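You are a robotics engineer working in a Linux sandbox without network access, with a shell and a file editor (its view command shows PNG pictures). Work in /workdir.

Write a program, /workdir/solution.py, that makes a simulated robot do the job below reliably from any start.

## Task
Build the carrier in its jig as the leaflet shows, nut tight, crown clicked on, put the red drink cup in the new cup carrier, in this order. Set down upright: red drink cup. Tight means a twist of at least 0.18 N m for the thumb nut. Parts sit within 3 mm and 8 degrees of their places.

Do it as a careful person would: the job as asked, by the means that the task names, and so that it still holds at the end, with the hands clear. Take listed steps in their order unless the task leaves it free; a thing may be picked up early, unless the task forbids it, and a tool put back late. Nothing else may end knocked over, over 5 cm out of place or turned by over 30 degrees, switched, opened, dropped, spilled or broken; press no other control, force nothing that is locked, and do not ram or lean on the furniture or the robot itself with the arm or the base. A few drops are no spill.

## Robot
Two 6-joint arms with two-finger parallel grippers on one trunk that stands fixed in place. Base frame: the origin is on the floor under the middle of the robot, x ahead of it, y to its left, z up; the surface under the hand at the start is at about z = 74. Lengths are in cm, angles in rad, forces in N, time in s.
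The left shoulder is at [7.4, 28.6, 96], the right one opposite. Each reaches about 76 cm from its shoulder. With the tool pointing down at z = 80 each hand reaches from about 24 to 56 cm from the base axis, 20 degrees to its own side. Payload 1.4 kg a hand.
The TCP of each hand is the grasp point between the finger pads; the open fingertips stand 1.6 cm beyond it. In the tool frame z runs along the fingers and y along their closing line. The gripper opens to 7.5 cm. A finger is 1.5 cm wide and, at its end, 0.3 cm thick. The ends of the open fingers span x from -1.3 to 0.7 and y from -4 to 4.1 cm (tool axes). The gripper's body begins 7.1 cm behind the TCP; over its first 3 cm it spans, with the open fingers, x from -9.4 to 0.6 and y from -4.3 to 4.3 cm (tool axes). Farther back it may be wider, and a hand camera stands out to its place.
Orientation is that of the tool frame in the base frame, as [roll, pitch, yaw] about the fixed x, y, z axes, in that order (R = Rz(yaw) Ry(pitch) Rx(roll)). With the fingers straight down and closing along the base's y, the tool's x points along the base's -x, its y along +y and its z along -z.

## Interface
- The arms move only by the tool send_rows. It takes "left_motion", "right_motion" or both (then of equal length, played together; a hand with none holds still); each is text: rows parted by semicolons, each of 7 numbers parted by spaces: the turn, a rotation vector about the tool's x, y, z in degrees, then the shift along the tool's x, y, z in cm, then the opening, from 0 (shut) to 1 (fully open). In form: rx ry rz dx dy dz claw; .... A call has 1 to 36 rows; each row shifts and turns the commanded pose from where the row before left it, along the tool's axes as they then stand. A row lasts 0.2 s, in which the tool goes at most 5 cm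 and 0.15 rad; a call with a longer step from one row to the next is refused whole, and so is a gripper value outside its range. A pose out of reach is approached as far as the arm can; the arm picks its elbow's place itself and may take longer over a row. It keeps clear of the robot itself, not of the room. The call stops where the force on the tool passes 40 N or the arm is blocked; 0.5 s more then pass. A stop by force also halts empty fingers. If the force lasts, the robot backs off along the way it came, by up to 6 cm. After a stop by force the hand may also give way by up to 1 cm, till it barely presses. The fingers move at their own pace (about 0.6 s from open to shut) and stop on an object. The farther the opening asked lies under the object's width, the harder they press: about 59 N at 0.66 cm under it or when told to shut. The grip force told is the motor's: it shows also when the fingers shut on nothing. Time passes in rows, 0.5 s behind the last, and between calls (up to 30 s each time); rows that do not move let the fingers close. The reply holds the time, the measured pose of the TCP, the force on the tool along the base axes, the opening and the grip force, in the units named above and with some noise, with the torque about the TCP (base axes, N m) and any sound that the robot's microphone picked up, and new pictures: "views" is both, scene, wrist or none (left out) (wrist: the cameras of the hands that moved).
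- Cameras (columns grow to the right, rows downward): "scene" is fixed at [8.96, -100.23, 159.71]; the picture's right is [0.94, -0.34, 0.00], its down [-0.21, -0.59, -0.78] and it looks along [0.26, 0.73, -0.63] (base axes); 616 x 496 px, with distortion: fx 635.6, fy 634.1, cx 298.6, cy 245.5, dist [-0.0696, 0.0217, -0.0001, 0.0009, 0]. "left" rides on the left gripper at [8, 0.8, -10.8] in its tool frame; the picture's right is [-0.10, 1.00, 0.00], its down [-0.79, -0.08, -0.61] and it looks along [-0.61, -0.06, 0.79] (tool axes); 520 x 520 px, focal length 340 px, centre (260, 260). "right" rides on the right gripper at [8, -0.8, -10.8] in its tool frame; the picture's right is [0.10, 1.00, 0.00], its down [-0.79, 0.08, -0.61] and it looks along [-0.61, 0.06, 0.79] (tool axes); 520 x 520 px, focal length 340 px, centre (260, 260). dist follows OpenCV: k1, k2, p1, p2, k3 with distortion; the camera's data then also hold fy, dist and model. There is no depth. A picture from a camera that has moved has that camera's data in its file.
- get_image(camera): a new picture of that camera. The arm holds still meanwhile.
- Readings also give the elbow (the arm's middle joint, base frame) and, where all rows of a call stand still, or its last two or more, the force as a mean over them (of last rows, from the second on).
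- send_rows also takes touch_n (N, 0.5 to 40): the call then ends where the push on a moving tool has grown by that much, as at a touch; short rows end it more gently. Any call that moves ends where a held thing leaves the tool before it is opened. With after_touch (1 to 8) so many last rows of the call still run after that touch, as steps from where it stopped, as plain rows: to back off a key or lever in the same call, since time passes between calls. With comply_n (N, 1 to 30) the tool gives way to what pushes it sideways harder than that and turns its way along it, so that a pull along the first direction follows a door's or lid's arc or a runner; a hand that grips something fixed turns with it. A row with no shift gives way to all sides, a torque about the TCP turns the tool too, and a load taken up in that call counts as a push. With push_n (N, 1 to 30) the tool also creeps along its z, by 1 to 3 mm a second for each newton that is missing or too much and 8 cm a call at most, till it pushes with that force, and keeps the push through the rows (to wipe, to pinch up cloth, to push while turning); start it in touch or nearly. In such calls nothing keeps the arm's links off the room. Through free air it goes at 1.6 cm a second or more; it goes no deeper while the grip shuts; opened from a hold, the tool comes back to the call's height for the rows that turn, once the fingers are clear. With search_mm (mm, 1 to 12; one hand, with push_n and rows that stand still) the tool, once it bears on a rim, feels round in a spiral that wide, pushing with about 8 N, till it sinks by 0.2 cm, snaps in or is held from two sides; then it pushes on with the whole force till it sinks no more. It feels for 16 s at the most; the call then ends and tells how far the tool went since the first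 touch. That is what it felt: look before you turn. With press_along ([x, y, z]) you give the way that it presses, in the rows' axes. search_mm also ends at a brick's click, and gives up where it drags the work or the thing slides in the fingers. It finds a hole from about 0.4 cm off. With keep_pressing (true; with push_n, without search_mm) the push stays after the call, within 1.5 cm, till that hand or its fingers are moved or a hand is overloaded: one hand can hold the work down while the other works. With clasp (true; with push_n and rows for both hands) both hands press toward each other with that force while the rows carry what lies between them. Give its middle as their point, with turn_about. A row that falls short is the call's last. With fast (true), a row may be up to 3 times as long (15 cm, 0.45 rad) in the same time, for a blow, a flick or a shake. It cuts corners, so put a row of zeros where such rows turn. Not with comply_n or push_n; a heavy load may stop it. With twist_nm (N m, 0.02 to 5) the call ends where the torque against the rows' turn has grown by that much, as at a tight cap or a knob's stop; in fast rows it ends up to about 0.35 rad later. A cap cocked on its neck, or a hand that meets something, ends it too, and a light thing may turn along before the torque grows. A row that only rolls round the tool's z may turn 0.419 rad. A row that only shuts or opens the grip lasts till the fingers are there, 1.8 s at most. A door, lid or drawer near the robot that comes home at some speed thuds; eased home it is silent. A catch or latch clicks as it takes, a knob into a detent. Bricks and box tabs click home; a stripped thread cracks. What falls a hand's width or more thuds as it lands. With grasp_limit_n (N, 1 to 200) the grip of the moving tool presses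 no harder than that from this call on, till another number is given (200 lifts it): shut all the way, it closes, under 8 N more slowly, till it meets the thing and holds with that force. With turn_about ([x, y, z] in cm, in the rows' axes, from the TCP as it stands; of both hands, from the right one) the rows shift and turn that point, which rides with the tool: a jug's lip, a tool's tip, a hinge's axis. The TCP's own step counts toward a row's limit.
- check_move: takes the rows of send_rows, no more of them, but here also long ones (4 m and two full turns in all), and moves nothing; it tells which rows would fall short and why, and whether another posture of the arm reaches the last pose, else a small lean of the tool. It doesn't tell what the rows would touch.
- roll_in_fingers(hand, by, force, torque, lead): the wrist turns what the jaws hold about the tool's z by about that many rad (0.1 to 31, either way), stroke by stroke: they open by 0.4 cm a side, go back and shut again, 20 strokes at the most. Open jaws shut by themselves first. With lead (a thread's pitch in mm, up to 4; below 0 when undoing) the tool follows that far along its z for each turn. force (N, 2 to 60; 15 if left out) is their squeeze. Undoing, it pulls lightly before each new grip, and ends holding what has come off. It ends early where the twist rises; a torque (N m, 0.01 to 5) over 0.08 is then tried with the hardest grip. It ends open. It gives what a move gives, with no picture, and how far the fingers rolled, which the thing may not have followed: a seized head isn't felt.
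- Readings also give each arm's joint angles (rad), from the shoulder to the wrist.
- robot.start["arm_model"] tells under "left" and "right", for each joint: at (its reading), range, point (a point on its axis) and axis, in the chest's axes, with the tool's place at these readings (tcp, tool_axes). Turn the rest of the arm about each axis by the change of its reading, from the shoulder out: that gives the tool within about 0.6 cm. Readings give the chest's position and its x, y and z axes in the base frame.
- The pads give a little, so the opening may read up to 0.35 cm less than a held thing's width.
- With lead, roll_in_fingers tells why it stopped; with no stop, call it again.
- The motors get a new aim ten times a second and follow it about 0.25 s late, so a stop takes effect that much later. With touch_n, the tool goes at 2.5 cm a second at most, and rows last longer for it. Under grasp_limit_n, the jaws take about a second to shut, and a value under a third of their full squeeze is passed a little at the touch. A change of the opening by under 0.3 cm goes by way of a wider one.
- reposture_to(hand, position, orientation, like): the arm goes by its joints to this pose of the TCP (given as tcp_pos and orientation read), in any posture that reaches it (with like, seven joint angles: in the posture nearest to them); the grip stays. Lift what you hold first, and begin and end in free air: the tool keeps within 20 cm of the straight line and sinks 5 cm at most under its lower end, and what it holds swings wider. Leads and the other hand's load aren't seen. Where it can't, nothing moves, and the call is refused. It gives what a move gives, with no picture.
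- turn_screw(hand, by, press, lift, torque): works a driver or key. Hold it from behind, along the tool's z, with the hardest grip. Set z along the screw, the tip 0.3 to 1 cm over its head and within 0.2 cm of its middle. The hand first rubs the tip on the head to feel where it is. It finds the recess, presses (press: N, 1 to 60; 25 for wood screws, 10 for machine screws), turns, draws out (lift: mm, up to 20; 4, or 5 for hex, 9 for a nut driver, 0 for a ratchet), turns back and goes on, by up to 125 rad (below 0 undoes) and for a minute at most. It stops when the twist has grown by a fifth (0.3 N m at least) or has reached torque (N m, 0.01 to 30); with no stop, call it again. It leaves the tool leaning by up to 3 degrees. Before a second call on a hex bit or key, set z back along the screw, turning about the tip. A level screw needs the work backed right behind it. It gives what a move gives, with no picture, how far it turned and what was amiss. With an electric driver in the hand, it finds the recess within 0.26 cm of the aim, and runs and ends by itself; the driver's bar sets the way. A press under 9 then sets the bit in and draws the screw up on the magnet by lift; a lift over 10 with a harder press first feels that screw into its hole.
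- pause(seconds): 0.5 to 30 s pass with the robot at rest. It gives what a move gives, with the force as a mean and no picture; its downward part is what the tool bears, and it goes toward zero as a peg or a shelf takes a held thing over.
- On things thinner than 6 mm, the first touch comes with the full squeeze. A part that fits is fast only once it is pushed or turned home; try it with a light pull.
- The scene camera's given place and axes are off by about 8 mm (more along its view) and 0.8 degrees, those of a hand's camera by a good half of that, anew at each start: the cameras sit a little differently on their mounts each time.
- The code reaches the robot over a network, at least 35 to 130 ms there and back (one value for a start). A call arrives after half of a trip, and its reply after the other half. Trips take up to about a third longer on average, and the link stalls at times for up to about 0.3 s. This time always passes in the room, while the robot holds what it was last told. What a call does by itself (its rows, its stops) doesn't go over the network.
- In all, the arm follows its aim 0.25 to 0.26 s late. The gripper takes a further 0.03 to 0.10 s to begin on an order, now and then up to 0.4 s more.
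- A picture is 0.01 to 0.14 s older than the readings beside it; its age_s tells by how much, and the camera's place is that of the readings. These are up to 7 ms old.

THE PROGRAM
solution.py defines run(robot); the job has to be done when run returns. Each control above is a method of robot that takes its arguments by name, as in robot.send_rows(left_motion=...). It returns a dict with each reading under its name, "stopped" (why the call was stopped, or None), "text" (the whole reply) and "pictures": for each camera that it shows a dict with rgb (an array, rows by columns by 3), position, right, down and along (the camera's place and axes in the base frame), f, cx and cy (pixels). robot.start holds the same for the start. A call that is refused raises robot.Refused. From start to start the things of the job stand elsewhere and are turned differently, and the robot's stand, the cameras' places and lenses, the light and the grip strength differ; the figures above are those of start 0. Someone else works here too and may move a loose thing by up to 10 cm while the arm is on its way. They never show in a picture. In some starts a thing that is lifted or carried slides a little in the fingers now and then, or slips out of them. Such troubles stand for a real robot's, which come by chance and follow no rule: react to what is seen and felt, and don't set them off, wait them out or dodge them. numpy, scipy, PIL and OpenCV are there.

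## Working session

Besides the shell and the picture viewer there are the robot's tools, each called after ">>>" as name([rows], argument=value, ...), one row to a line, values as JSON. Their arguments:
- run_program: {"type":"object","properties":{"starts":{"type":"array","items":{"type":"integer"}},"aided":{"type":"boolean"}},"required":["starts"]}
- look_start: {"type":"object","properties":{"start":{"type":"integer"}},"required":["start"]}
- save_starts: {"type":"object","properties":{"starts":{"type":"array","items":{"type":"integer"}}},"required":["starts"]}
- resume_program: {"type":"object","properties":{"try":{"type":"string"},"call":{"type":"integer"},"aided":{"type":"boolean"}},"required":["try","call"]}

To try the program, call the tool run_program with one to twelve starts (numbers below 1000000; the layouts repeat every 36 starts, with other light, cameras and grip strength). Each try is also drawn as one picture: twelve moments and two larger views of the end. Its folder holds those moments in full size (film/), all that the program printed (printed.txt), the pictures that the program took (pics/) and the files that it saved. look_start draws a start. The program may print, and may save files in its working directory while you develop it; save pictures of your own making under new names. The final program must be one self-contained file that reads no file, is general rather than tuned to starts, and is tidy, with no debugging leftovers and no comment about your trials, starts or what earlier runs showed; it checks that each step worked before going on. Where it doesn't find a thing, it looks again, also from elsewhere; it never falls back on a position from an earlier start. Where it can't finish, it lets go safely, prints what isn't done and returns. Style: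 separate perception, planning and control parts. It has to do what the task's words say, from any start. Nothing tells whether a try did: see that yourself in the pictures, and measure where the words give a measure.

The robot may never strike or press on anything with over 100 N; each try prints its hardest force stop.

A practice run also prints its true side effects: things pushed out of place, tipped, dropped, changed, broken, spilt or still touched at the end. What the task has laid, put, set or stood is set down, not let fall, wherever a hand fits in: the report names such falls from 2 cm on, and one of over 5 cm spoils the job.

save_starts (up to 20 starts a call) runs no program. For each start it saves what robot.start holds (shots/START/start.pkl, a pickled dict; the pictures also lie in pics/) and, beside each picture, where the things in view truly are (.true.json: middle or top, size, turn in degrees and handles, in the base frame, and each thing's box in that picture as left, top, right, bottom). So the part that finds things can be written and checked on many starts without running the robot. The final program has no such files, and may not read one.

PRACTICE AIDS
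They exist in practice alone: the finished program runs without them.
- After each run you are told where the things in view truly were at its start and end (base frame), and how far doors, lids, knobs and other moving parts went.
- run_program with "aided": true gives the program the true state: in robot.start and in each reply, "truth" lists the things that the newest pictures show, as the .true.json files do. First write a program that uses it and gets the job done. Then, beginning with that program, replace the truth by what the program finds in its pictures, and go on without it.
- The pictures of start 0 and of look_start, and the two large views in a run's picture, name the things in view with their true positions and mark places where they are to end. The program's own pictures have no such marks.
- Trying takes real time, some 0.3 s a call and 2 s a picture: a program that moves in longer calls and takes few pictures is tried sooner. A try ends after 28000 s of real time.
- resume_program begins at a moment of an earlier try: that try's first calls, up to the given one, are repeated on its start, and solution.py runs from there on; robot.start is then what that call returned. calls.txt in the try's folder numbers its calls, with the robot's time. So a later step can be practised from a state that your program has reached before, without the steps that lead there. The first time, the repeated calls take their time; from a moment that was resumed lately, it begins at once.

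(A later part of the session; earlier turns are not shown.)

```bash
cd /workdir; cat src/45_sight.py
```

```text
# ======================================================================================
# Perception: following known things and finding the others
# ======================================================================================

class Sight:
    """Reads pictures into the estimate."""

    SUPPORT = {"sole": 0.6, "crown": 0.55, "cup": 0.55, "nut": 0.55, "jig": 0.58}

    def __init__(self, estimate):
        self.estimate = estimate

    def read(self, picture, empty=False):
        """Follow all known things. Tells for each whether it is at its place; None if it is out of view."""
        if empty:
            self.calibrate(picture)
        picture.mask_gripper(self.estimate.mount(picture.hand))
        picture.mask_deck(self.estimate.camera(picture.hand))
        self.align(picture)
        seen = {thing: self.follow(picture, thing) for thing in self.estimate.known()}
        for thing, there in seen.items():
            if there is not None:
                thing.misses = 0 if there else thing.misses + 1
        return seen

    def edges(self, picture, thing, place, solids=None):
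        estimate = self.estimate
        camera = estimate.camera(picture.hand)
        eye = apply(inverse(place), camera[:3, 3])
        contours = [contour for solid in solids or thing.shape.solids for contour in solid.contours(eye)]
        blockers, ray = [(thing.shape, place)], unit(camera[:3, 3] - place[:3, 3])
        for other in estimate.known():
            where = estimate.place(other)
            apart = np.linalg.norm(np.cross(where[:3, 3] - place[:3, 3], ray))
            if other is not thing and not other.shape.flat and \
                    apart < 1.4 * (thing.shape.radius + other.shape.radius) + other.shape.height:
                blockers.append((other.shape, where))
        return Edges(picture, camera, contours, place, blockers)

    def in_view(self, picture, thing):
        place = self.estimate.place(thing)
        local = apply(inverse(self.estimate.camera(picture.hand)), place[:3, 3])
        return (abs(local[:2]).max() < 0.8 * local[2] + 1.5 * thing.shape.radius and np.linalg.norm(local) < 62
                and self.edges(picture, thing, place).share > 0.2)

    def floor(self, picture, point, radius):
        """The covariance of what one fit gets wrong however many edges it has."""
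        sight = point - self.estimate.camera(picture.hand)[:3, 3]
        pixel = np.linalg.norm(sight) / picture.focal
        floor = np.diag([(0.6 * pixel / radius) ** 2] * 3 + [(0.2 * pixel) ** 2] * 3)
        floor[3:, 3:] += np.outer(sight, sight) * (0.2 * pixel / radius) ** 2
        return floor

    def calibrate(self, picture):
        """Find from the empty fingers' contours how the camera sits on its hand."""
        estimate, hand, contours = self.estimate, picture.hand, []
        for finger in finger_contours(hand, picture.width):
            middle = finger[[1, 2, 5]].mean(0)
            for a, b, count in zip(finger, finger[1:], (12, 10, 2, 4, 8, 8)):
                points = a + (np.arange(count)[:, None] + 0.5) / count * (b - a)
                out = (a + b) / 2 - middle if count < 5 else np.sign(middle[1]) * (1 if a[0] > 0 else -1) * Y
                contours.append((points, np.tile(b - a, (count, 1)), np.tile(out, (count, 1)), "dark", 1.0))
        tool, camera = estimate.tool(hand), estimate.camera(hand)
        rows = estimate.tool_rows(hand, tool[:3, 3]) - estimate.camera_rows(hand, tool[:3, 3])
        root = np.linalg.cholesky(estimate.doubt(rows) + self.floor(picture, tool[:3, 3], 4.0))
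        fit = fit_edges(lambda twist: Edges(picture, camera, contours, nudged(tool, twist), masked=False), root)
        if fit and fit.support > 0.6 and fit.surprise < 30:
            estimate.absorb(rows, root, fit)

    def align(self, picture):
        """Set the camera roughly right on all large things at once, so that none is mistaken alone."""
        estimate = self.estimate
        things = [thing for thing in estimate.known() if thing.shape.radius > 4 and not thing.holder
                  and not thing.misses and self.in_view(picture, thing)]
        if len(things) < 2:
            return
        origin = things[0].pose[:3, 3]
        rows = estimate.thing_rows(things[0]) - estimate.camera_rows(picture.hand, origin)
        if not things[0].shape.period:
            rows[2] = estimate.thing_rows(estimate["jig"])[2] - estimate.camera_rows(picture.hand, origin)[2]

        def edges_at(twist):
            move = nudged(pose(origin), twist) @ pose(-origin)
            first, *others = [self.edges(picture, thing, move @ thing.pose) for thing in things]
            return first.join(others, origin + twist[3:])

        fit = fit_edges(edges_at, np.linalg.cholesky(2 * estimate.doubt(rows) + self.floor(picture, origin, 5.0)))
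        if fit and fit.support > 0.5:
            estimate.impose(rows, fit.twist, [0.4 * DEG] * 3 + [0.12] * 3, wary=False)

    def match(self, picture, thing):
        estimate = self.estimate
        place = estimate.place(thing)
        rows = estimate.thing_rows(thing) - estimate.camera_rows(picture.hand, place[:3, 3])
        root = np.linalg.cholesky(estimate.doubt(rows) + self.floor(picture, place[:3, 3], thing.shape.radius))
        return rows, root, fit_edges(lambda twist: self.edges(picture, thing, nudged(place, twist)), root)

    def convincing(self, thing, fit):
        return fit is not None and fit.support > self.SUPPORT.get(thing.name, 0.65) and fit.surprise < 28

    def follow(self, picture, thing):
        if thing.name == "cup" and thing.holder == picture.hand:
            return self.follow_drink(picture, thing)
        if not self.in_view(picture, thing):
            return None
        rows, root, fit = self.match(picture, thing)
        if thing.name == "sole" and not (thing.built or thing.holder) and fit and self.orient(picture, thing, fit):
            rows, root, fit = self.match(picture, thing)
        if fit is None or fit.share < 0.2:
            return None
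        if not self.convincing(thing, fit) and fit.share > 0.45:
            before = self.estimate.covariance.copy()
            self.estimate.loosen(thing, [1.5 * DEG] * 3 + [0.2] * 3)
            rows, root, wider = self.match(picture, thing)
            if self.convincing(thing, wider) and wider.support > min(fit.support + 0.1, 0.8):
                fit = wider
            else:
                self.estimate.covariance = before
        if self.convincing(thing, fit):
            self.estimate.absorb(rows, root, fit)
            thing.sightings += 1
            if not (thing.built or thing.holder or thing.shape.flat):
                self.rest(thing)
            return True
        place = self.estimate.place(thing)
        near = np.linalg.norm((place - self.estimate.camera(picture.hand))[:3, 3]) < 30 + 6 * thing.shape.radius
        return False if fit.share > 0.45 and near and (thing.holder or not self.grazes(picture, place)) else None

    def follow_drink(self, picture, cup):
        """Of the clear cup in a hand only the level round of its drink shows well; its size tells how far off it is."""
        estimate, place, camera = self.estimate, self.estimate.place(cup), self.estimate.camera(picture.hand)
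        middle, eye = apply(place, DRINK_LEVEL * Z), camera[:3, 3]
        points = [picture.on_level(camera, pixel, middle[2]) for pixel in picture.border(cup.shape.colour)]
        if len(points) < 200 or any(point is None for point in points):
            return False
        points = np.array(points)[:, :2]
        centre = np.linalg.lstsq(np.c_[2 * points, np.ones(len(points))], (points ** 2).sum(1), rcond=None)[0][:2]
        radii = np.linalg.norm(points - centre, axis=1)
        seen = eye + (np.r_[centre, middle[2]] - eye) * DRINK_RADIUS / radii.mean()
        rows = np.c_[-skew(middle - place[:3, 3]), np.eye(3)] @ estimate.thing_rows(cup)
        rows -= estimate.camera_rows(picture.hand, middle)[3:]
        return bool(radii.std() < 0.07 * radii.mean() and estimate.impose(rows, seen - middle, [0.08, 0.08, 0.17]))

    def grazes(self, picture, place):
        """Whether the camera is so low that a thing at this place would show against the room."""
        return unit((self.estimate.camera(picture.hand) - place)[:3, 3])[2] < 0.33

    def orient(self, picture, thing, fit):
        """A round thing's narrow key is easily mistaken, so try it at all headings. True if another is better."""
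        place, keys = nudged(thing.pose, fit.twist), [s for s in thing.shape.solids if not s.outline.radius]
        turns, scores = np.arange(0, 360, 2) * DEG, []
        for turn in turns:
            edges = self.edges(picture, thing, place @ pose(turn=rot(turn * Z)), keys)
            offsets, clear = edges.measure(2.5) if len(edges.points) else (0, np.zeros(0))
            scores.append(edges.weights @ (clear * np.exp(-(offsets / 1.8) ** 2) - 0.3))
        best = int(np.argmax(scores))
        log("    orient", round(turns[best] / DEG), scores[best], scores[0])  #D
        if scores[best] < max(scores[-1], *scores[:2]) + 1.5:
            return False
        self.estimate.loosen(thing, [0, 0, 2 * DEG, 0.1, 0.1, 0])
        thing.pose = thing.pose @ pose(turn=rot(turns[best] * Z + fit.twist[2] * Z))
        return True

    def rest(self, thing):
        """A loose thing that seems to rest flat on the table or a board is taken to do so."""
        estimate, shape, levels = self.estimate, thing.shape, [TABLE]
        for other in estimate.known():
            point = apply(inverse(other.pose), thing.pose[:3, 3]) * [1, 1, 0]
            if other.built and gap(other.pose, thing.pose) < other.shape.radius + shape.radius:
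                return
            if other.shape.flat and other.shape.solids[0].depth(point + 0.6 * Z) > -0.3:
                top = TABLE + other.shape.height
                levels = [top, top + {"washer": 0.8, "magnet": -0.8}.get(thing.kind, 0)]
        rows, axis = estimate.thing_rows(thing), thing.pose[:3, 2]
        if shape.waist and abs(axis[2]) < 0.5:
            tilts, slant, foot = np.cross(axis, Z)[None], -axis[2:], thing.pose[2, 3] - shape.radius
        else:
            tilts, slant = np.eye(3)[:2], np.cross(axis, Z)[:2] * np.sign(axis[2])
            foot = thing.pose[2, 3] - shape.height * (axis[2] < 0)
        doubt, misses = np.sqrt(estimate.doubt(rows)[5, 5]), np.array(levels) - foot
        miss = misses[abs(misses).argmin()]
        if np.linalg.norm(slant) < 4 * DEG + 0.1 / shape.radius and doubt < 0.25 and abs(miss) < 0.15 + 2 * doubt:
            estimate.impose(np.vstack([tilts @ rows[:3], rows[5]]), np.r_[slant, miss],
                            [0.3 * DEG] * len(slant) + [0.03], wary=False)

    # ---- finding

    def spots(self, picture, thing):
        """Places (x, y, z, heading) where the thing may show."""
        camera, shape, spots = self.estimate.camera(picture.hand), thing.shape, []
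        if thing.last is not None and shape.radius > 3 and not shape.flat and self.over_jig(thing.last):
            spots = [(*thing.last[:2, 3], z, heading(thing.last))
                     for z in seat_height(thing.name) + np.arange(0.3, 5.0, 1.0) if z < thing.last[2, 3] + 1]
        if not shape.colour:
            return spots + self.scan(picture, thing)
        ranked, middle = [], shape.height * (0.6 if thing.name == "cup" else 0.3)
        for pixel, area in picture.blobs(shape.colour):
            ends = [picture.on_level(camera, pixel, TABLE + middle + z) for z in (7.0, 0.7)]
            if ends[0] is None or np.linalg.norm(ends[1] - camera[:3, 3]) > 52 + shape.radius or area <= 25:
                continue
            for point in self.landings(thing, np.linspace(*ends, 43) - middle * Z):
                size = np.sqrt(area / np.pi) * apply(inverse(camera), point)[2] / picture.focal / shape.radius
                if (0.35 if shape.radius > 3 else 0.5) < size < 1.9:
                    ranked.append((abs(np.log(size)), (*point, 0.0)))
        return spots + [spot for _, spot in sorted(ranked)[:5]]

    def over_jig(self, place):
        jig = self.estimate["jig"]
        return jig.pose is not None and gap(place, jig.pose) < jig.shape.radius + 2

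    def landings(self, thing, line):
        """The points of a falling line at which a small stray part would rest on what is built, else its end."""
        inside = np.zeros(len(line), bool)
        if thing.last is not None and thing.shape.radius < 3:
            for other in self.estimate.known():
                for solid in other.shape.solids if other.built else ():
                    inside |= solid.depth(apply(inverse(other.pose), line)) > 0
        return line[1:][inside[1:] & ~inside[:-1]][:3] if inside.any() else line[-1:]

    def scan(self, picture, thing):
        """Slide the thing's edges over all of the table that the picture shows."""
        shape, camera, found = thing.shape, self.estimate.camera(picture.hand), []
        step, tile = (0.6, 12.0) if shape.flat else (0.35, 7.0)
        line = np.arange(-tile / 2, tile / 2, step)
        shifts = np.array(np.meshgrid(line, line, 0)).reshape(3, -1).T
        turns = np.arange(-shape.period / 2, shape.period / 2, 0.9 / shape.radius) if shape.period else [0]
        for x, y in itertools.product(np.arange(22, 76, tile), np.arange(-60, 64, tile)):
            middle = np.array([x, y, TABLE + (0 if shape.flat else 0.8)])
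            if np.linalg.norm(middle - camera[:3, 3]) > 54 or not picture.shows(picture.project(camera, middle + shifts[::7])).any():
                continue
            for turn in turns:
                place = pose(middle, rot(turn * Z))
                eye = apply(inverse(place), camera[:3, 3])
                contours = [contour for solid in shape.solids for contour in solid.contours(eye)]
                edges = Edges(picture, camera, contours, place, masked=False)
                if edges.share > 0.4:
                    score = edges.scan(shifts, 48) * edges.share ** 0.5
                    found.append((score.max(), (*(middle + shifts[score.argmax()]), turn)))
        spots = []
        for score, spot in sorted(found, reverse=True):
            if score > 0.25 and len(spots) < 4 and not self.taken(thing, pose(spot[:3])) and \
                    all(np.hypot(spot[0] - other[0], spot[1] - other[1]) > 1.5 for other in spots):
                spots.append(spot)
        return spots

    def guesses(self, thing, spot):
        """Poses in which a thing may rest at a spot, each with its spread."""
        (x, y, z, turn), shape = spot, thing.shape
        tilt, rise = {"cup": (1, 0.4), "crown": (6, 0.6), "washer": (2, 0.7)}.get(thing.kind, (2, 0.6))
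        if shape.flat:
            z, tilt, rise = TABLE, 0.1, 0.03
        elif z < TABLE + 1:
            z += {"cup": -0.6, "washer": 0.9}.get(thing.kind, 0)
        else:
            tilt = 7
        sideways = 0.2 * shape.radius if shape.colour else 0.4 if z < TABLE + 1 else 0.8
        spread = np.array([tilt * DEG, tilt * DEG, 8 * DEG if shape.period else 1e-3, sideways, sideways, rise])
        headings = {"sole": np.arange(-180, 180, 45) * DEG, "jig": np.array([0, -25, 25]) * DEG}.get(thing.kind, [turn])
        found = [(pose((x, y, z), rot(angle * Z)), spread) for angle in headings]
        if shape.waist:
            if not shape.reversible:
                found.append((pose((x, y, z + shape.height), rot(np.pi * X)), spread))
            for angle in np.arange(0, 180 if shape.reversible else 360, 45) * DEG:
                lying = pose((x, y, z + shape.radius), rot(angle * Z) @ rot(np.pi / 2 * Y))
                found.append((lying @ pose(-shape.waist * Z), spread + [0, 0, 14 * DEG, 0, 0, 0]))
        return found

    def overlap(self, picture, thing, place):
        """How well a thing's silhouette and the patch of its colour cover each other."""
        camera, drawn = self.estimate.camera(picture.hand), np.zeros_like(picture.free)
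        for solid in thing.shape.solids:
            rims = picture.project(camera, apply(place, np.vstack([solid.rim(z)[0] for z in (solid.bottom, solid.top)])))
            cv2.fillConvexPoly(drawn, cv2.convexHull(np.round(rims).astype(np.int32)), 1)
        near = cv2.dilate(drawn, np.ones((1 + int(0.8 * np.sqrt(drawn.sum())),) * 2, np.uint8)) & picture.free
        coloured, drawn = picture.tone(thing.shape.colour)[near > 0] > 0.4, drawn[near > 0] > 0
        return (coloured & drawn).sum() / max((coloured | drawn).sum(), 1)

    def candidates(self, picture, thing, spots):
        """The convincing fits at these spots, best first: (merit, pose, the guess, its spread)."""
        estimate, hand, found = self.estimate, picture.hand, []
        for place, spread in [guess for spot in spots for guess in self.guesses(thing, spot)]:
            if self.taken(thing, place) or self.grazes(picture, place):
                continue
            sight, slide = place[:3, 3] - estimate.camera(hand)[:3, 3], np.eye(6)
            slide[3:, 3:] = np.outer(sight / min(sight[2], -0.3 * np.linalg.norm(sight)), Z)
            doubt = estimate.doubt(estimate.camera_rows(hand, place[:3, 3])) + np.diag(spread ** 2)
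            doubt = slide @ doubt @ slide.T + np.diag(spread ** 2 * [0, 0, 0, 1, 1, 0])
            fit = fit_edges(lambda twist: self.edges(picture, thing, nudged(place, twist)), np.linalg.cholesky(doubt))
            if self.convincing(thing, fit) and fit.share > 0.45 and not self.taken(thing, nudged(place, fit.twist)):
                fitted, merit = nudged(place, fit.twist), fit.merit
                if thing.shape.waist:
                    faint_collar = 0.06 * (fitted[2, 2] < -0.8)
                    merit += self.overlap(picture, thing, fitted) - 0.2 * fit.share + faint_collar
                found.append((merit, fitted, place, spread))
        return sorted(found, key=lambda candidate: -candidate[0])

    def adopt(self, picture, thing, fitted, place, spread):
        """Begin anew with a thing at a fitted pose. False if it does not hold up."""
        estimate, resting = self.estimate, [0, 1, 5]
        estimate.set(thing, fitted, [0.5, 0.5, 0.5, 8, 8, 8])
        rows = estimate.thing_rows(thing) - estimate.camera_rows(picture.hand, fitted[:3, 3])
        estimate.impose(rows, np.zeros(6), [0.1 / thing.shape.radius ** 0.5] * 3 + [0.3, 0.3, 0.3 + 0.5 / thing.shape.radius])
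        estimate.impose(estimate.thing_rows(thing)[resting], twist_between(thing.pose, place)[resting], spread[resting])
        if not self.follow(picture, thing):
            thing.pose = None
        return thing.pose is not None

    def find(self, picture, thing):
        """Look for a thing all over the picture."""
        found = self.candidates(picture, thing, self.spots(picture, thing))
        return bool(found) and self.adopt(picture, thing, *found[0][1:])

    def review(self, picture, thing):
        """From nearby, check which way up a part is that may topple."""
        waist, foot = apply(thing.pose, thing.shape.waist * Z), apply(thing.pose, thing.shape.points)[:, 2].min()
        found = self.candidates(picture, thing, [(*waist[:2], foot, 0.0)])
        likeness = [fitted[:3, 2] @ thing.pose[:3, 2] for _, fitted, *_ in found]
        alike = [merit for (merit, *_), like in zip(found, likeness) if (abs(like) if thing.shape.reversible else like) > 0.9]
        log("    review", [(round(c[0], 2), round(like, 1)) for c, like in zip(found, likeness)][:4])  #D
        if found and found[0][0] > max(alike, default=0) + 0.03:
            self.adopt(picture, thing, *found[0][1:])

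    def taken(self, thing, place):
        """Whether a place is off the table or holds another thing. A stray part may lie on what is built."""
        jig = self.estimate["jig"]
        edge = 14 if jig.pose is None or thing is jig else jig.pose[0, 3] - APRON + 0.7 * thing.shape.radius - 3
        if not (edge < place[0, 3] < 78 and abs(place[1, 3]) < 68):
            return True
        stray = thing.last is not None and (thing.shape.radius < 3 or place[2, 3] > seat_height(thing.name) - 0.6)
        for other in self.estimate.known():
            beneath = other.built and stray and other.shape is not thing.shape
            if other is not thing and not other.holder and not beneath and other.shape.flat == thing.shape.flat and \
                    gap(place, other.pose) < 0.75 * (other.shape.radius + thing.shape.radius) + 0.3:
                return True
        return False
```

```bash
cd /workdir; cat src/50_plan.py
```

```text
# ======================================================================================
# Planning: grips, free paths and places to look from
# ======================================================================================

TIP = np.array([0.05, 0.0, 1.7])


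@dataclass
class Grip:
    """tool is the tool's pose in the part's frame; the widths are the part's and the fingers' beside it."""
    tool: np.ndarray
    width: float
    approach: float
    release: float
    cost: float = 0.0


def make_grip(point, yaw, pitch, roll, *widths, cost=0.0):
    """The fingertips meet at point; roll leans the closing line."""
    turn = rot(yaw * DEG * Z) @ rot(roll * DEG * X) @ pointing(0, pitch * DEG)
    point = rot(yaw * DEG * Z) @ point
    return Grip(pose(point - turn @ TIP, turn), *widths, cost + (pitch / 22) ** 2 + (pitch < 0) * 0.3)


def grips(kind):
    """All the ways to hold a part. Round parts get one heading here, as any other is alike."""
    pitches, sides = (-45, -49) if kind == "cup" else range(-27, 39, 5), (-1, 1)
    table = {
        "sole": [((0, 0, 0.7), yaw, 0, *((1.55, 3.6, 2.6) if yaw % 180 else (2.15, 4.2, 3.2))) for yaw in (0, 90, -90)],
        "ballast": [((0, 0, 0.05), yaw, 0, 5.2, 7.0, 6.2) for yaw in (90, -90)],
        "magnet": [((0, 0, 1.0), 0, 0, 1.6, 3.4, 2.0)],
        "shell": [((0, 5.16 * side, 2.65), 0, 0, 0.4, 2.0, 1.4) for side in sides],
        "washer": [((0, 0, -0.3), 0, 0, 3.2, 5.0, 4.0)],
        "nut": [((0, 0, 0.35), 0, 0, 2.6, 4.4, 3.4)],
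        "crown": [((0, 3.6 * side, 2.75), 0, -19 * side, 0.9, 2.6, 2.0) for side in sides],
        "cup": [((-1.0, 0, 3.0), 0, 0, 6.5, FULL_OPENING, FULL_OPENING)],
    }
    return [make_grip(np.array(point), yaw, pitch, roll, *widths)
            for point, yaw, roll, *widths in table[kind] for pitch in pitches]


def slant(tools):
    """The level way that a hand draws back for each cm it rises. One that reaches in under a rim goes along its fingers."""
    return (tools[..., :3, 2] / tools[..., 2, 2:3] - Z) * ramp(tools[..., 2, :1], 0.58, 0.66)


def gripper_points(hand, width):
    """Points on the fingers, the gripper's body and the camera, in tool axes."""
    points = []
    for z in (1.7, 1.2, 0.7, 0.2, -0.4, -1.0, -1.8, -2.7, -3.8, -5.0):
        back = np.interp(z, (-5, -2.7, 0.25, 1.7), (-6.3, -4.4, -1.96, -0.57))
        thick = np.interp(z, (-5, -1, 1.7), (2.4, 0.78, 0.32))
        for x in np.linspace(back, 0.5, 3 + int(-back / 1.2)):
            points += [(x, side * (width / 2 + y), z) for side in (-1, 1) for y in (0, thick)]
    points += itertools.product((-9.4, -6, -3, 0.6), (-4.6, -1.5, 1.5, 4.6), (-7.1, -10))
    return np.vstack([points, camera_mount(hand)[:3, 3] + list(itertools.product((-2, 2), repeat=3))])


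@dataclass
class Move:
    """One way to carry a part: who holds it how, and how its frame is spun about its axis at both ends."""
    hand: str
    grip: Grip
    lift_spin: float
    set_spin: float
    cost: float


class Planner:
    RISE = 6.0
    LEANS = np.array([43, 36, 25, 0, -20, -29, -35]) * DEG
    YAWS = np.arange(-180, 180, 20) * DEG

    def __init__(self, estimate):
        self.estimate, self.margin = estimate, 0.3

    def clearance(self, points, ignore=(), table=True):
        """How far these points (base frame) stay from the table and all resting things."""
        points = points.reshape(-1, 3)
        least = points[:, 2].min() - TABLE if table else 9.0
        for shape, place in [(t.shape, t.pose) for t in self.estimate.known() if not t.holder and t not in ignore]:
            near = points[(points[:, 2] < place[2, 3] + shape.height + 3)
                          & (np.hypot(*(points[:, :2] - place[:2, 3]).T) < 1.45 * shape.radius + 4)]
            if len(near):
                local = apply(inverse(place), near)
                least = min(least, *(-solid.depth(local).max() for solid in shape.solids))
        return least

    def room(self, hand, joints):
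        """The angle left to the joints' limits or, at 10 cm a radian, to the robot's body."""
        kinematics = self.estimate.kinematics[hand]
        return np.minimum(kinematics.room(joints), np.nan_to_num(kinematics.body_gap(kinematics.forward(joints)) - self.margin) / 10)

    def strain(self, hand, tools):
        """How awkward tool poses are for an arm; infinite where it cannot take them."""
        joints = self.estimate.readings(hand, tools)
        room = self.room(hand, joints)
        stretch = np.maximum(1.0 - joints[..., 2], 0)
        eyes = (tools @ camera_mount(hand))[..., :3, 3]
        blind = behind_deck(eyes, (tools @ pose(TIP))[..., :3, 3] - eyes, 1.0)
        cost = 5 * stretch ** 2 + 0.25 * joints[..., 5] ** 2 + 2 * (joints[..., 4] - np.pi / 2) ** 2 + blind
        return np.where(room > 0.05, cost + 0.05 / (abs(room) + 0.02), np.inf)

    def easiest(self, hand, tools, thing, width, need, extra=0.0):
        """Of a stack of tool poses at a thing, the cost and the index of the easiest one to come down on."""
        costs = self.strain(hand, tools) + extra
        ways = Z + slant(tools)
        costs += 0.15 * sum(self.strain(hand, shifted(tools, self.RISE * way)) for way in (0.5 * Z, ways))
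        points, best = gripper_points(hand, width), (np.inf, 0)
        for i in np.argsort(costs):
            if costs[i] >= best[0]:
                break
            swept = apply(tools[i], points) + np.array([0, 0.8, 2])[:, None, None] * ways[i]
            room = self.clearance(swept[swept[..., 2] > swept[0, :, 2].min() + 0.3], [thing])
            if room > need:
                best = min(best, (costs[i] + 6 * max(0.5 - room, 0), i))
        return best

    def spins(self, thing, lifting):
        """The turns about its axis that leave a thing as it is. The washer's ledge leaves room on two sides only."""
        board = self.estimate["crown board"]
        board = board.last if board.pose is None else board.pose
        if thing.name == "washer" and lifting and board is not None and thing.pose[2, 3] > TABLE + 0.9 and gap(thing.pose, board) < 13:
            return heading(board) - heading(thing.pose) + np.array([0, -12, 12, -24, 24, 180, 168, 192]) * DEG
        return np.arange(0, 2 * np.pi - 1e-6, thing.shape.period or 10 * DEG)

    def moves(self, thing, start, goal):
        """The ways to carry a thing from start to goal in one grip, best first.

        To keep the cup level on its way, the wrist stays rolled to one side."""
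        found, lifts, sets = [], self.spins(thing, True), self.spins(thing, False)
        starts, goals = (np.array([spun(place, spin) for spin in spins]) for place, spins in ((start, lifts), (goal, sets)))
        for hand, grip, side in itertools.product(HANDS, grips(thing.kind), (1, -1) if thing.name == "cup" else (0,)):
            ends = starts @ grip.tool, goals @ grip.tool
            barred = [np.where(side * self.estimate.readings(hand, tools)[:, 5] < 0, np.inf, 0) for tools in ends]
            cost, first = self.easiest(hand, ends[0], thing, grip.approach, 0.1, barred[0])
            if cost < np.inf:
                more, last = self.easiest(hand, ends[1], thing, grip.release, 0.0, barred[1])
                if more < np.inf:
                    found.append(Move(hand, grip, lifts[first], sets[last], 0.5 * cost + more + grip.cost))
        return sorted(found, key=lambda move: move.cost)

    def free_spots(self, thing, near, count):
        """Some points of the bare table, between its edge and the leaflet; the roomiest and nearest first."""
        spots, chosen, reach, middle = [], [], thing.shape.radius + 1.0, self.estimate["jig"].pose[0, 3]
        ring = np.vstack([circle(radius).points[::3] for radius in (0.4 * reach, reach)])
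        ring = np.c_[ring, np.full(len(ring), 0.6)]
        for x, y in itertools.product(np.arange(max(25, middle - APRON + 6), middle + 3, 2.0), np.arange(-44, 45, 2.0)):
            room = self.clearance(ring + (x, y, TABLE), [thing], table=False)
            if room > 0.5:
                spots.append((np.hypot(x - near[0], y - near[1]) + 4 * max(3 - room, 0), x, y))
        for _, x, y in sorted(spots):
            if len(chosen) < count and all(np.hypot(x - other[0], y - other[1]) > 5 for other in chosen):
                chosen.append(np.array([x, y, TABLE]))
        return chosen

    def relay(self, thing, goal):
        """A move to a place on the table from which another grip or hand takes the thing to its goal."""
        options = []
        for spot in self.free_spots(thing, (36, goal[1, 3] / 2 + thing.pose[1, 3] / 4), 10):
            for turn in (heading(thing.pose), heading(goal))[:2 if thing.shape.period else 1]:
                place = pose(spot, rot(turn * Z))
                first = len(options) < 3 and gap(place, thing.pose) > 3 and self.moves(thing, thing.pose, place)
                second = first and self.moves(thing, place, goal)
                if second:
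                    costs = first[0].cost, second[0].cost
                    options.append((max(costs), sum(costs), first[0], place))
        return min(options, key=lambda option: option[0])[1:] if options else (np.inf, None, None)

    def landings(self, thing, held, axes, spots):
        """Tool poses that put a held thing on the table: at each spot, with the given axes turned to each heading."""
        points = apply(pose(turn=axes) @ held, thing.shape.points)
        foot = np.r_[points.mean(0)[:2], points[:, 2].min()]
        return np.array([pose(spot, rot(yaw * Z)) @ pose(-foot, axes) for spot in spots for yaw in self.YAWS])

    def aside(self, thing):
        """A tool pose that sets a held thing down on the table, as level as can be; None if there is none."""
        tool, place = self.estimate.tool(thing.holder), self.estimate.place(thing)
        spots = self.free_spots(thing, place[:2, 3], 8)
        for share in (1, 0.5, 0) if spots else ():
            axes = rot(share * np.cross(place[:3, 2], Z)) @ tool[:3, :3]
            tools = self.landings(thing, thing.pose, axes, spots)
            far = 0.1 * np.linalg.norm(tools[:, :2, 3] - tool[:2, 3], axis=1) + (1 - tools[:, :3, 1] @ tool[:3, 1])
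            cost, best = self.easiest(thing.holder, tools, thing, 2 * thing.shape.radius * (thing.shape.radius < 4.5) + 2, 0.0, far)
            if cost < np.inf:
                return tools[best]
        return None

    def leaning(self, thing, place, pitch, endwise=False):
        """Tool poses that take a toppled part across its waist, or end to end, with the hand leaning by pitch."""
        waist = apply(place, (thing.shape.height / 2 if endwise else thing.shape.waist) * Z)
        foot = apply(place, thing.shape.points)[:, 2].min()
        along, tools = np.arctan2(place[1, 2], place[0, 2]) + endwise * np.pi / 2, []
        for yaw in (along, along + np.pi) if abs(place[2, 2]) < 0.96 else self.YAWS:
            axes = pointing(yaw, pitch)
            tip = waist + 0.55 * axes[:, 2]
            tip[2] = max(tip[2], foot + 0.08 + 0.55 * abs(np.sin(pitch)))
            tools.append(pose(tip - axes @ TIP, axes))
        return np.array(tools)

    def toppled_grips(self, thing):
        """The grips that fit round a toppled part: (cost, hand, grip)."""
        for hand, pitch, endwise in itertools.product(HANDS, self.LEANS, (False, True)[:1 + (abs(thing.pose[2, 2]) < 0.3)]):
            tools = self.leaning(thing, thing.pose, pitch, endwise)
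            width = thing.shape.height if endwise else 2 * thing.shape.radius
            for group in tools[:, None] if len(tools) == 2 else [tools]:
                for spare in (1.6, 0.8):
                    cost, best = self.easiest(hand, group, thing, width + spare, 0.06 * spare)
                    if cost < np.inf:
                        grip = Grip(inverse(thing.pose) @ group[best], width, width + spare, width + 1.6)
                        yield cost + 3 * (1.6 - spare), hand, grip
                        break

    def tumble(self, thing):
        """A move that turns a toppled part toward upright by leaning the hand, and the tool's pose to let go at.

        One such move turns it by a quarter at most: from upside down onto its side, or from there upright.
        Where that cannot be, it brings the part to a roomier place."""
        options = []
        for (cost, hand, grip), last in itertools.product(self.toppled_grips(thing), self.LEANS):
            tilt = lean(pose(turn=pointing(0, last)) @ inverse(grip.tool)) / DEG
            tilt = min(tilt, 180 - tilt) if thing.shape.reversible else tilt
            left = tilt / 6 if tilt < 25 else 12 + abs(tilt - 90) / 6 if 70 < tilt < 108 else 30 if tilt > 170 else np.inf
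            options.append((0.3 * cost + left, hand, grip, last, 70 < tilt < 108))
        spots, best = self.free_spots(thing, (thing.pose[:2, 3] + (34, 0)) / 2, 8), (np.inf, None, None)
        for cost, hand, grip, last, lying in sorted(options, key=lambda option: option[0]):
            if cost >= best[0] or not spots:
                break
            held = inverse(grip.tool)
            tools = self.landings(thing, held, pointing(0, last), spots)
            more, index = self.easiest(hand, tools, thing, grip.release, 0.1, self.raising(thing, tools @ held) if lying else 0.0)
            if cost + 0.3 * more < best[0]:
                best = cost + 0.3 * more, Move(hand, grip, 0, 0, cost), tools[index]
        return best[1:]

    def raising(self, thing, places):
        """How awkward it would be to begin standing a part up that lies at each of these places."""
        tools = np.array([[self.leaning(thing, place, pitch)[side] for place in places] for pitch, side in ((36 * DEG, 1), (-35 * DEG, 0))])
        return np.min([self.strain(hand, stack) for hand in HANDS for stack in tools], axis=0)

    def stroke(self, place, height, busy):
        """A move that turns the fingertips clockwise about the vertical over a place, if as easy with the busy hand."""
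        found = []
        for hand, pitch, half in itertools.product(HANDS, range(0, 31, 2), (50 * DEG, 35 * DEG)):
            grip = make_grip(height * Z, 0, pitch, 0, 2.6, 4.2, 4.2)
            outward = np.arctan2(*(place[:3, 3] - self.estimate.kinematics[hand].base)[1::-1])
            tools = np.array([pose(place[:3, 3] + rise * Z, rot((outward + share * half) * Z)) @ grip.tool
                              for rise in (0, 3) for share in (-1, 0, 1)])
            cost = self.strain(hand, tools).mean() + (pitch / 10) ** 2 - half + 0.4 * (hand != busy)
            found.append(Move(hand, grip, outward + half, outward - half, cost))
        return min(found, key=lambda move: move.cost)

    def view(self, hand, point, distance, pitches=range(0, 36, 5), headings=(0, -20, 20, -45, 45)):
        """A tool pose whose camera has the point in the free part of its picture; None if there is none."""
        base = self.estimate.kinematics[hand].base
        outward, options = np.arctan2(*(point - base)[1::-1]), []
        for pitch, turn, far in itertools.product(pitches, headings, (1, 1.15, 1.35)):
            axes = pointing(outward + turn * DEG, pitch * DEG)
            eye = point - far * distance * axes @ [-np.sin(15 * DEG), 0, np.cos(15 * DEG)]
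            tool = pose(eye - axes @ camera_mount(hand)[:3, 3], axes)
            options.append((0.4 * self.strain(hand, tool) + (pitch / 20) ** 2 + (turn / 45) ** 2 + 5 * (far - 1), tool))
        for cost, tool in sorted(options, key=lambda option: option[0]):
            if cost < np.inf and self.clearance(apply(tool, gripper_points(hand, FULL_OPENING))) > 2.5:
                return tool
        return None

    def line(self, hand, start, goal, step=1.0):
        """Joint readings along the straight way between two tool poses."""
        twist = twist_between(start, goal)
        count = int(max(np.linalg.norm(twist[3:]), 25 * np.linalg.norm(twist[:3])) / step) + 1
        return self.estimate.readings(hand, np.array([nudged(start, twist * (i + 1) / count) for i in range(count)]))

    def across(self, hand, first, last, load):
        """Joint readings from one tool pose to another: by the joints, but with no dip and no tipping of the load."""
        estimate = self.estimate
        ends = estimate.readings(hand, np.array([first, last]))
        shares = np.linspace(0, 1, int(np.ptp(ends, axis=0).max() / 0.025) + 2)[:, None]
        plain = ends[0] + shares * (ends[1] - ends[0])
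        tools = estimate.tool(hand, plain)
        if load:
            axes = unit((first @ load.pose)[:3, 2] * (1 - shares) + (last @ load.pose)[:3, 2] * shares)
            for tool, axis in zip(tools, axes):
                tool[:3, :3] = rot(np.cross((tool @ load.pose)[:3, 2], axis)) @ tool[:3, :3]
        tools[:, 2, 3] = np.maximum(tools[:, 2, 3], first[2, 3] + shares[:, 0] * (last[2, 3] - first[2, 3]))
        level = estimate.readings(hand, tools)
        for share in (1, 0.5, 0):
            joints = plain + share * np.nan_to_num(level - plain)
            if (self.room(hand, joints) > -0.02).all() and abs(np.diff(joints, axis=0)).max() < 0.12:
                return joints
        return None

    def route(self, hand, goal, width):
        """Joint readings along a free way to a tool pose: up, across and down. None if there is none."""
        estimate = self.estimate
        start, body = estimate.tool(hand), gripper_points(hand, width)
        load = estimate.load(hand)
        if load:
            body = np.vstack([body, apply(load.pose, load.shape.points)])
        if self.room(hand, estimate.readings(hand, goal)) < -0.02:
            return None
        best = (-np.inf, None)
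        floors = [apply(end, body)[:, 2].min() for end in (start, goal)]
        wanted = min(1.5, *(0.8 * self.clearance(apply(end, body)) for end in (start, goal)))
        low = [0, 3.5, 5, 6.5, 8] if load or gap(start, goal) < 6 else []
        for level in TABLE + np.array(low + [10, 12, 15, 7, 0]):
            ends = [self.raised(hand, end, level - floor) for end, floor in zip((start, goal), floors)]
            across = self.across(hand, *ends, load)
            if across is None:
                continue
            tools, count = estimate.tool(hand, across), len(across)
            if load and load.name == "cup" and max(map(lean, tools @ load.pose)) > 16 * DEG:
                continue
            room = min(self.clearance(apply(tools[::2], body)),
                       self.clearance(apply(tools[count // 4:1 - count // 4 or None:2], body)) - (count > 8) * 0.5)
            path = np.vstack([self.line(hand, start, ends[0]), across, self.line(hand, ends[1], goal)])
            if np.isfinite(path).all() and room > best[0]:
                best = room, path
            if best[0] >= wanted:
                break
        return best[1] if best[0] > min(0.3, wanted) - 1e-3 else None

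    def raised(self, hand, tool, rise):
        """The tool lifted by up to rise, drawn in or out where the arm needs that."""
        inward = unit((self.estimate.kinematics[hand].base - tool[:3, 3]) * [1, 1, 0])
        for share, draw in itertools.product((1, 0.7, 0.4), (0, 0.4, 0.8, -0.4, -0.8)):
            higher = shifted(tool, share * max(rise, 0) * (Z + draw * inward))
            if self.room(hand, self.estimate.readings(hand, higher)) > 0.02:
                return higher
        return tool
```

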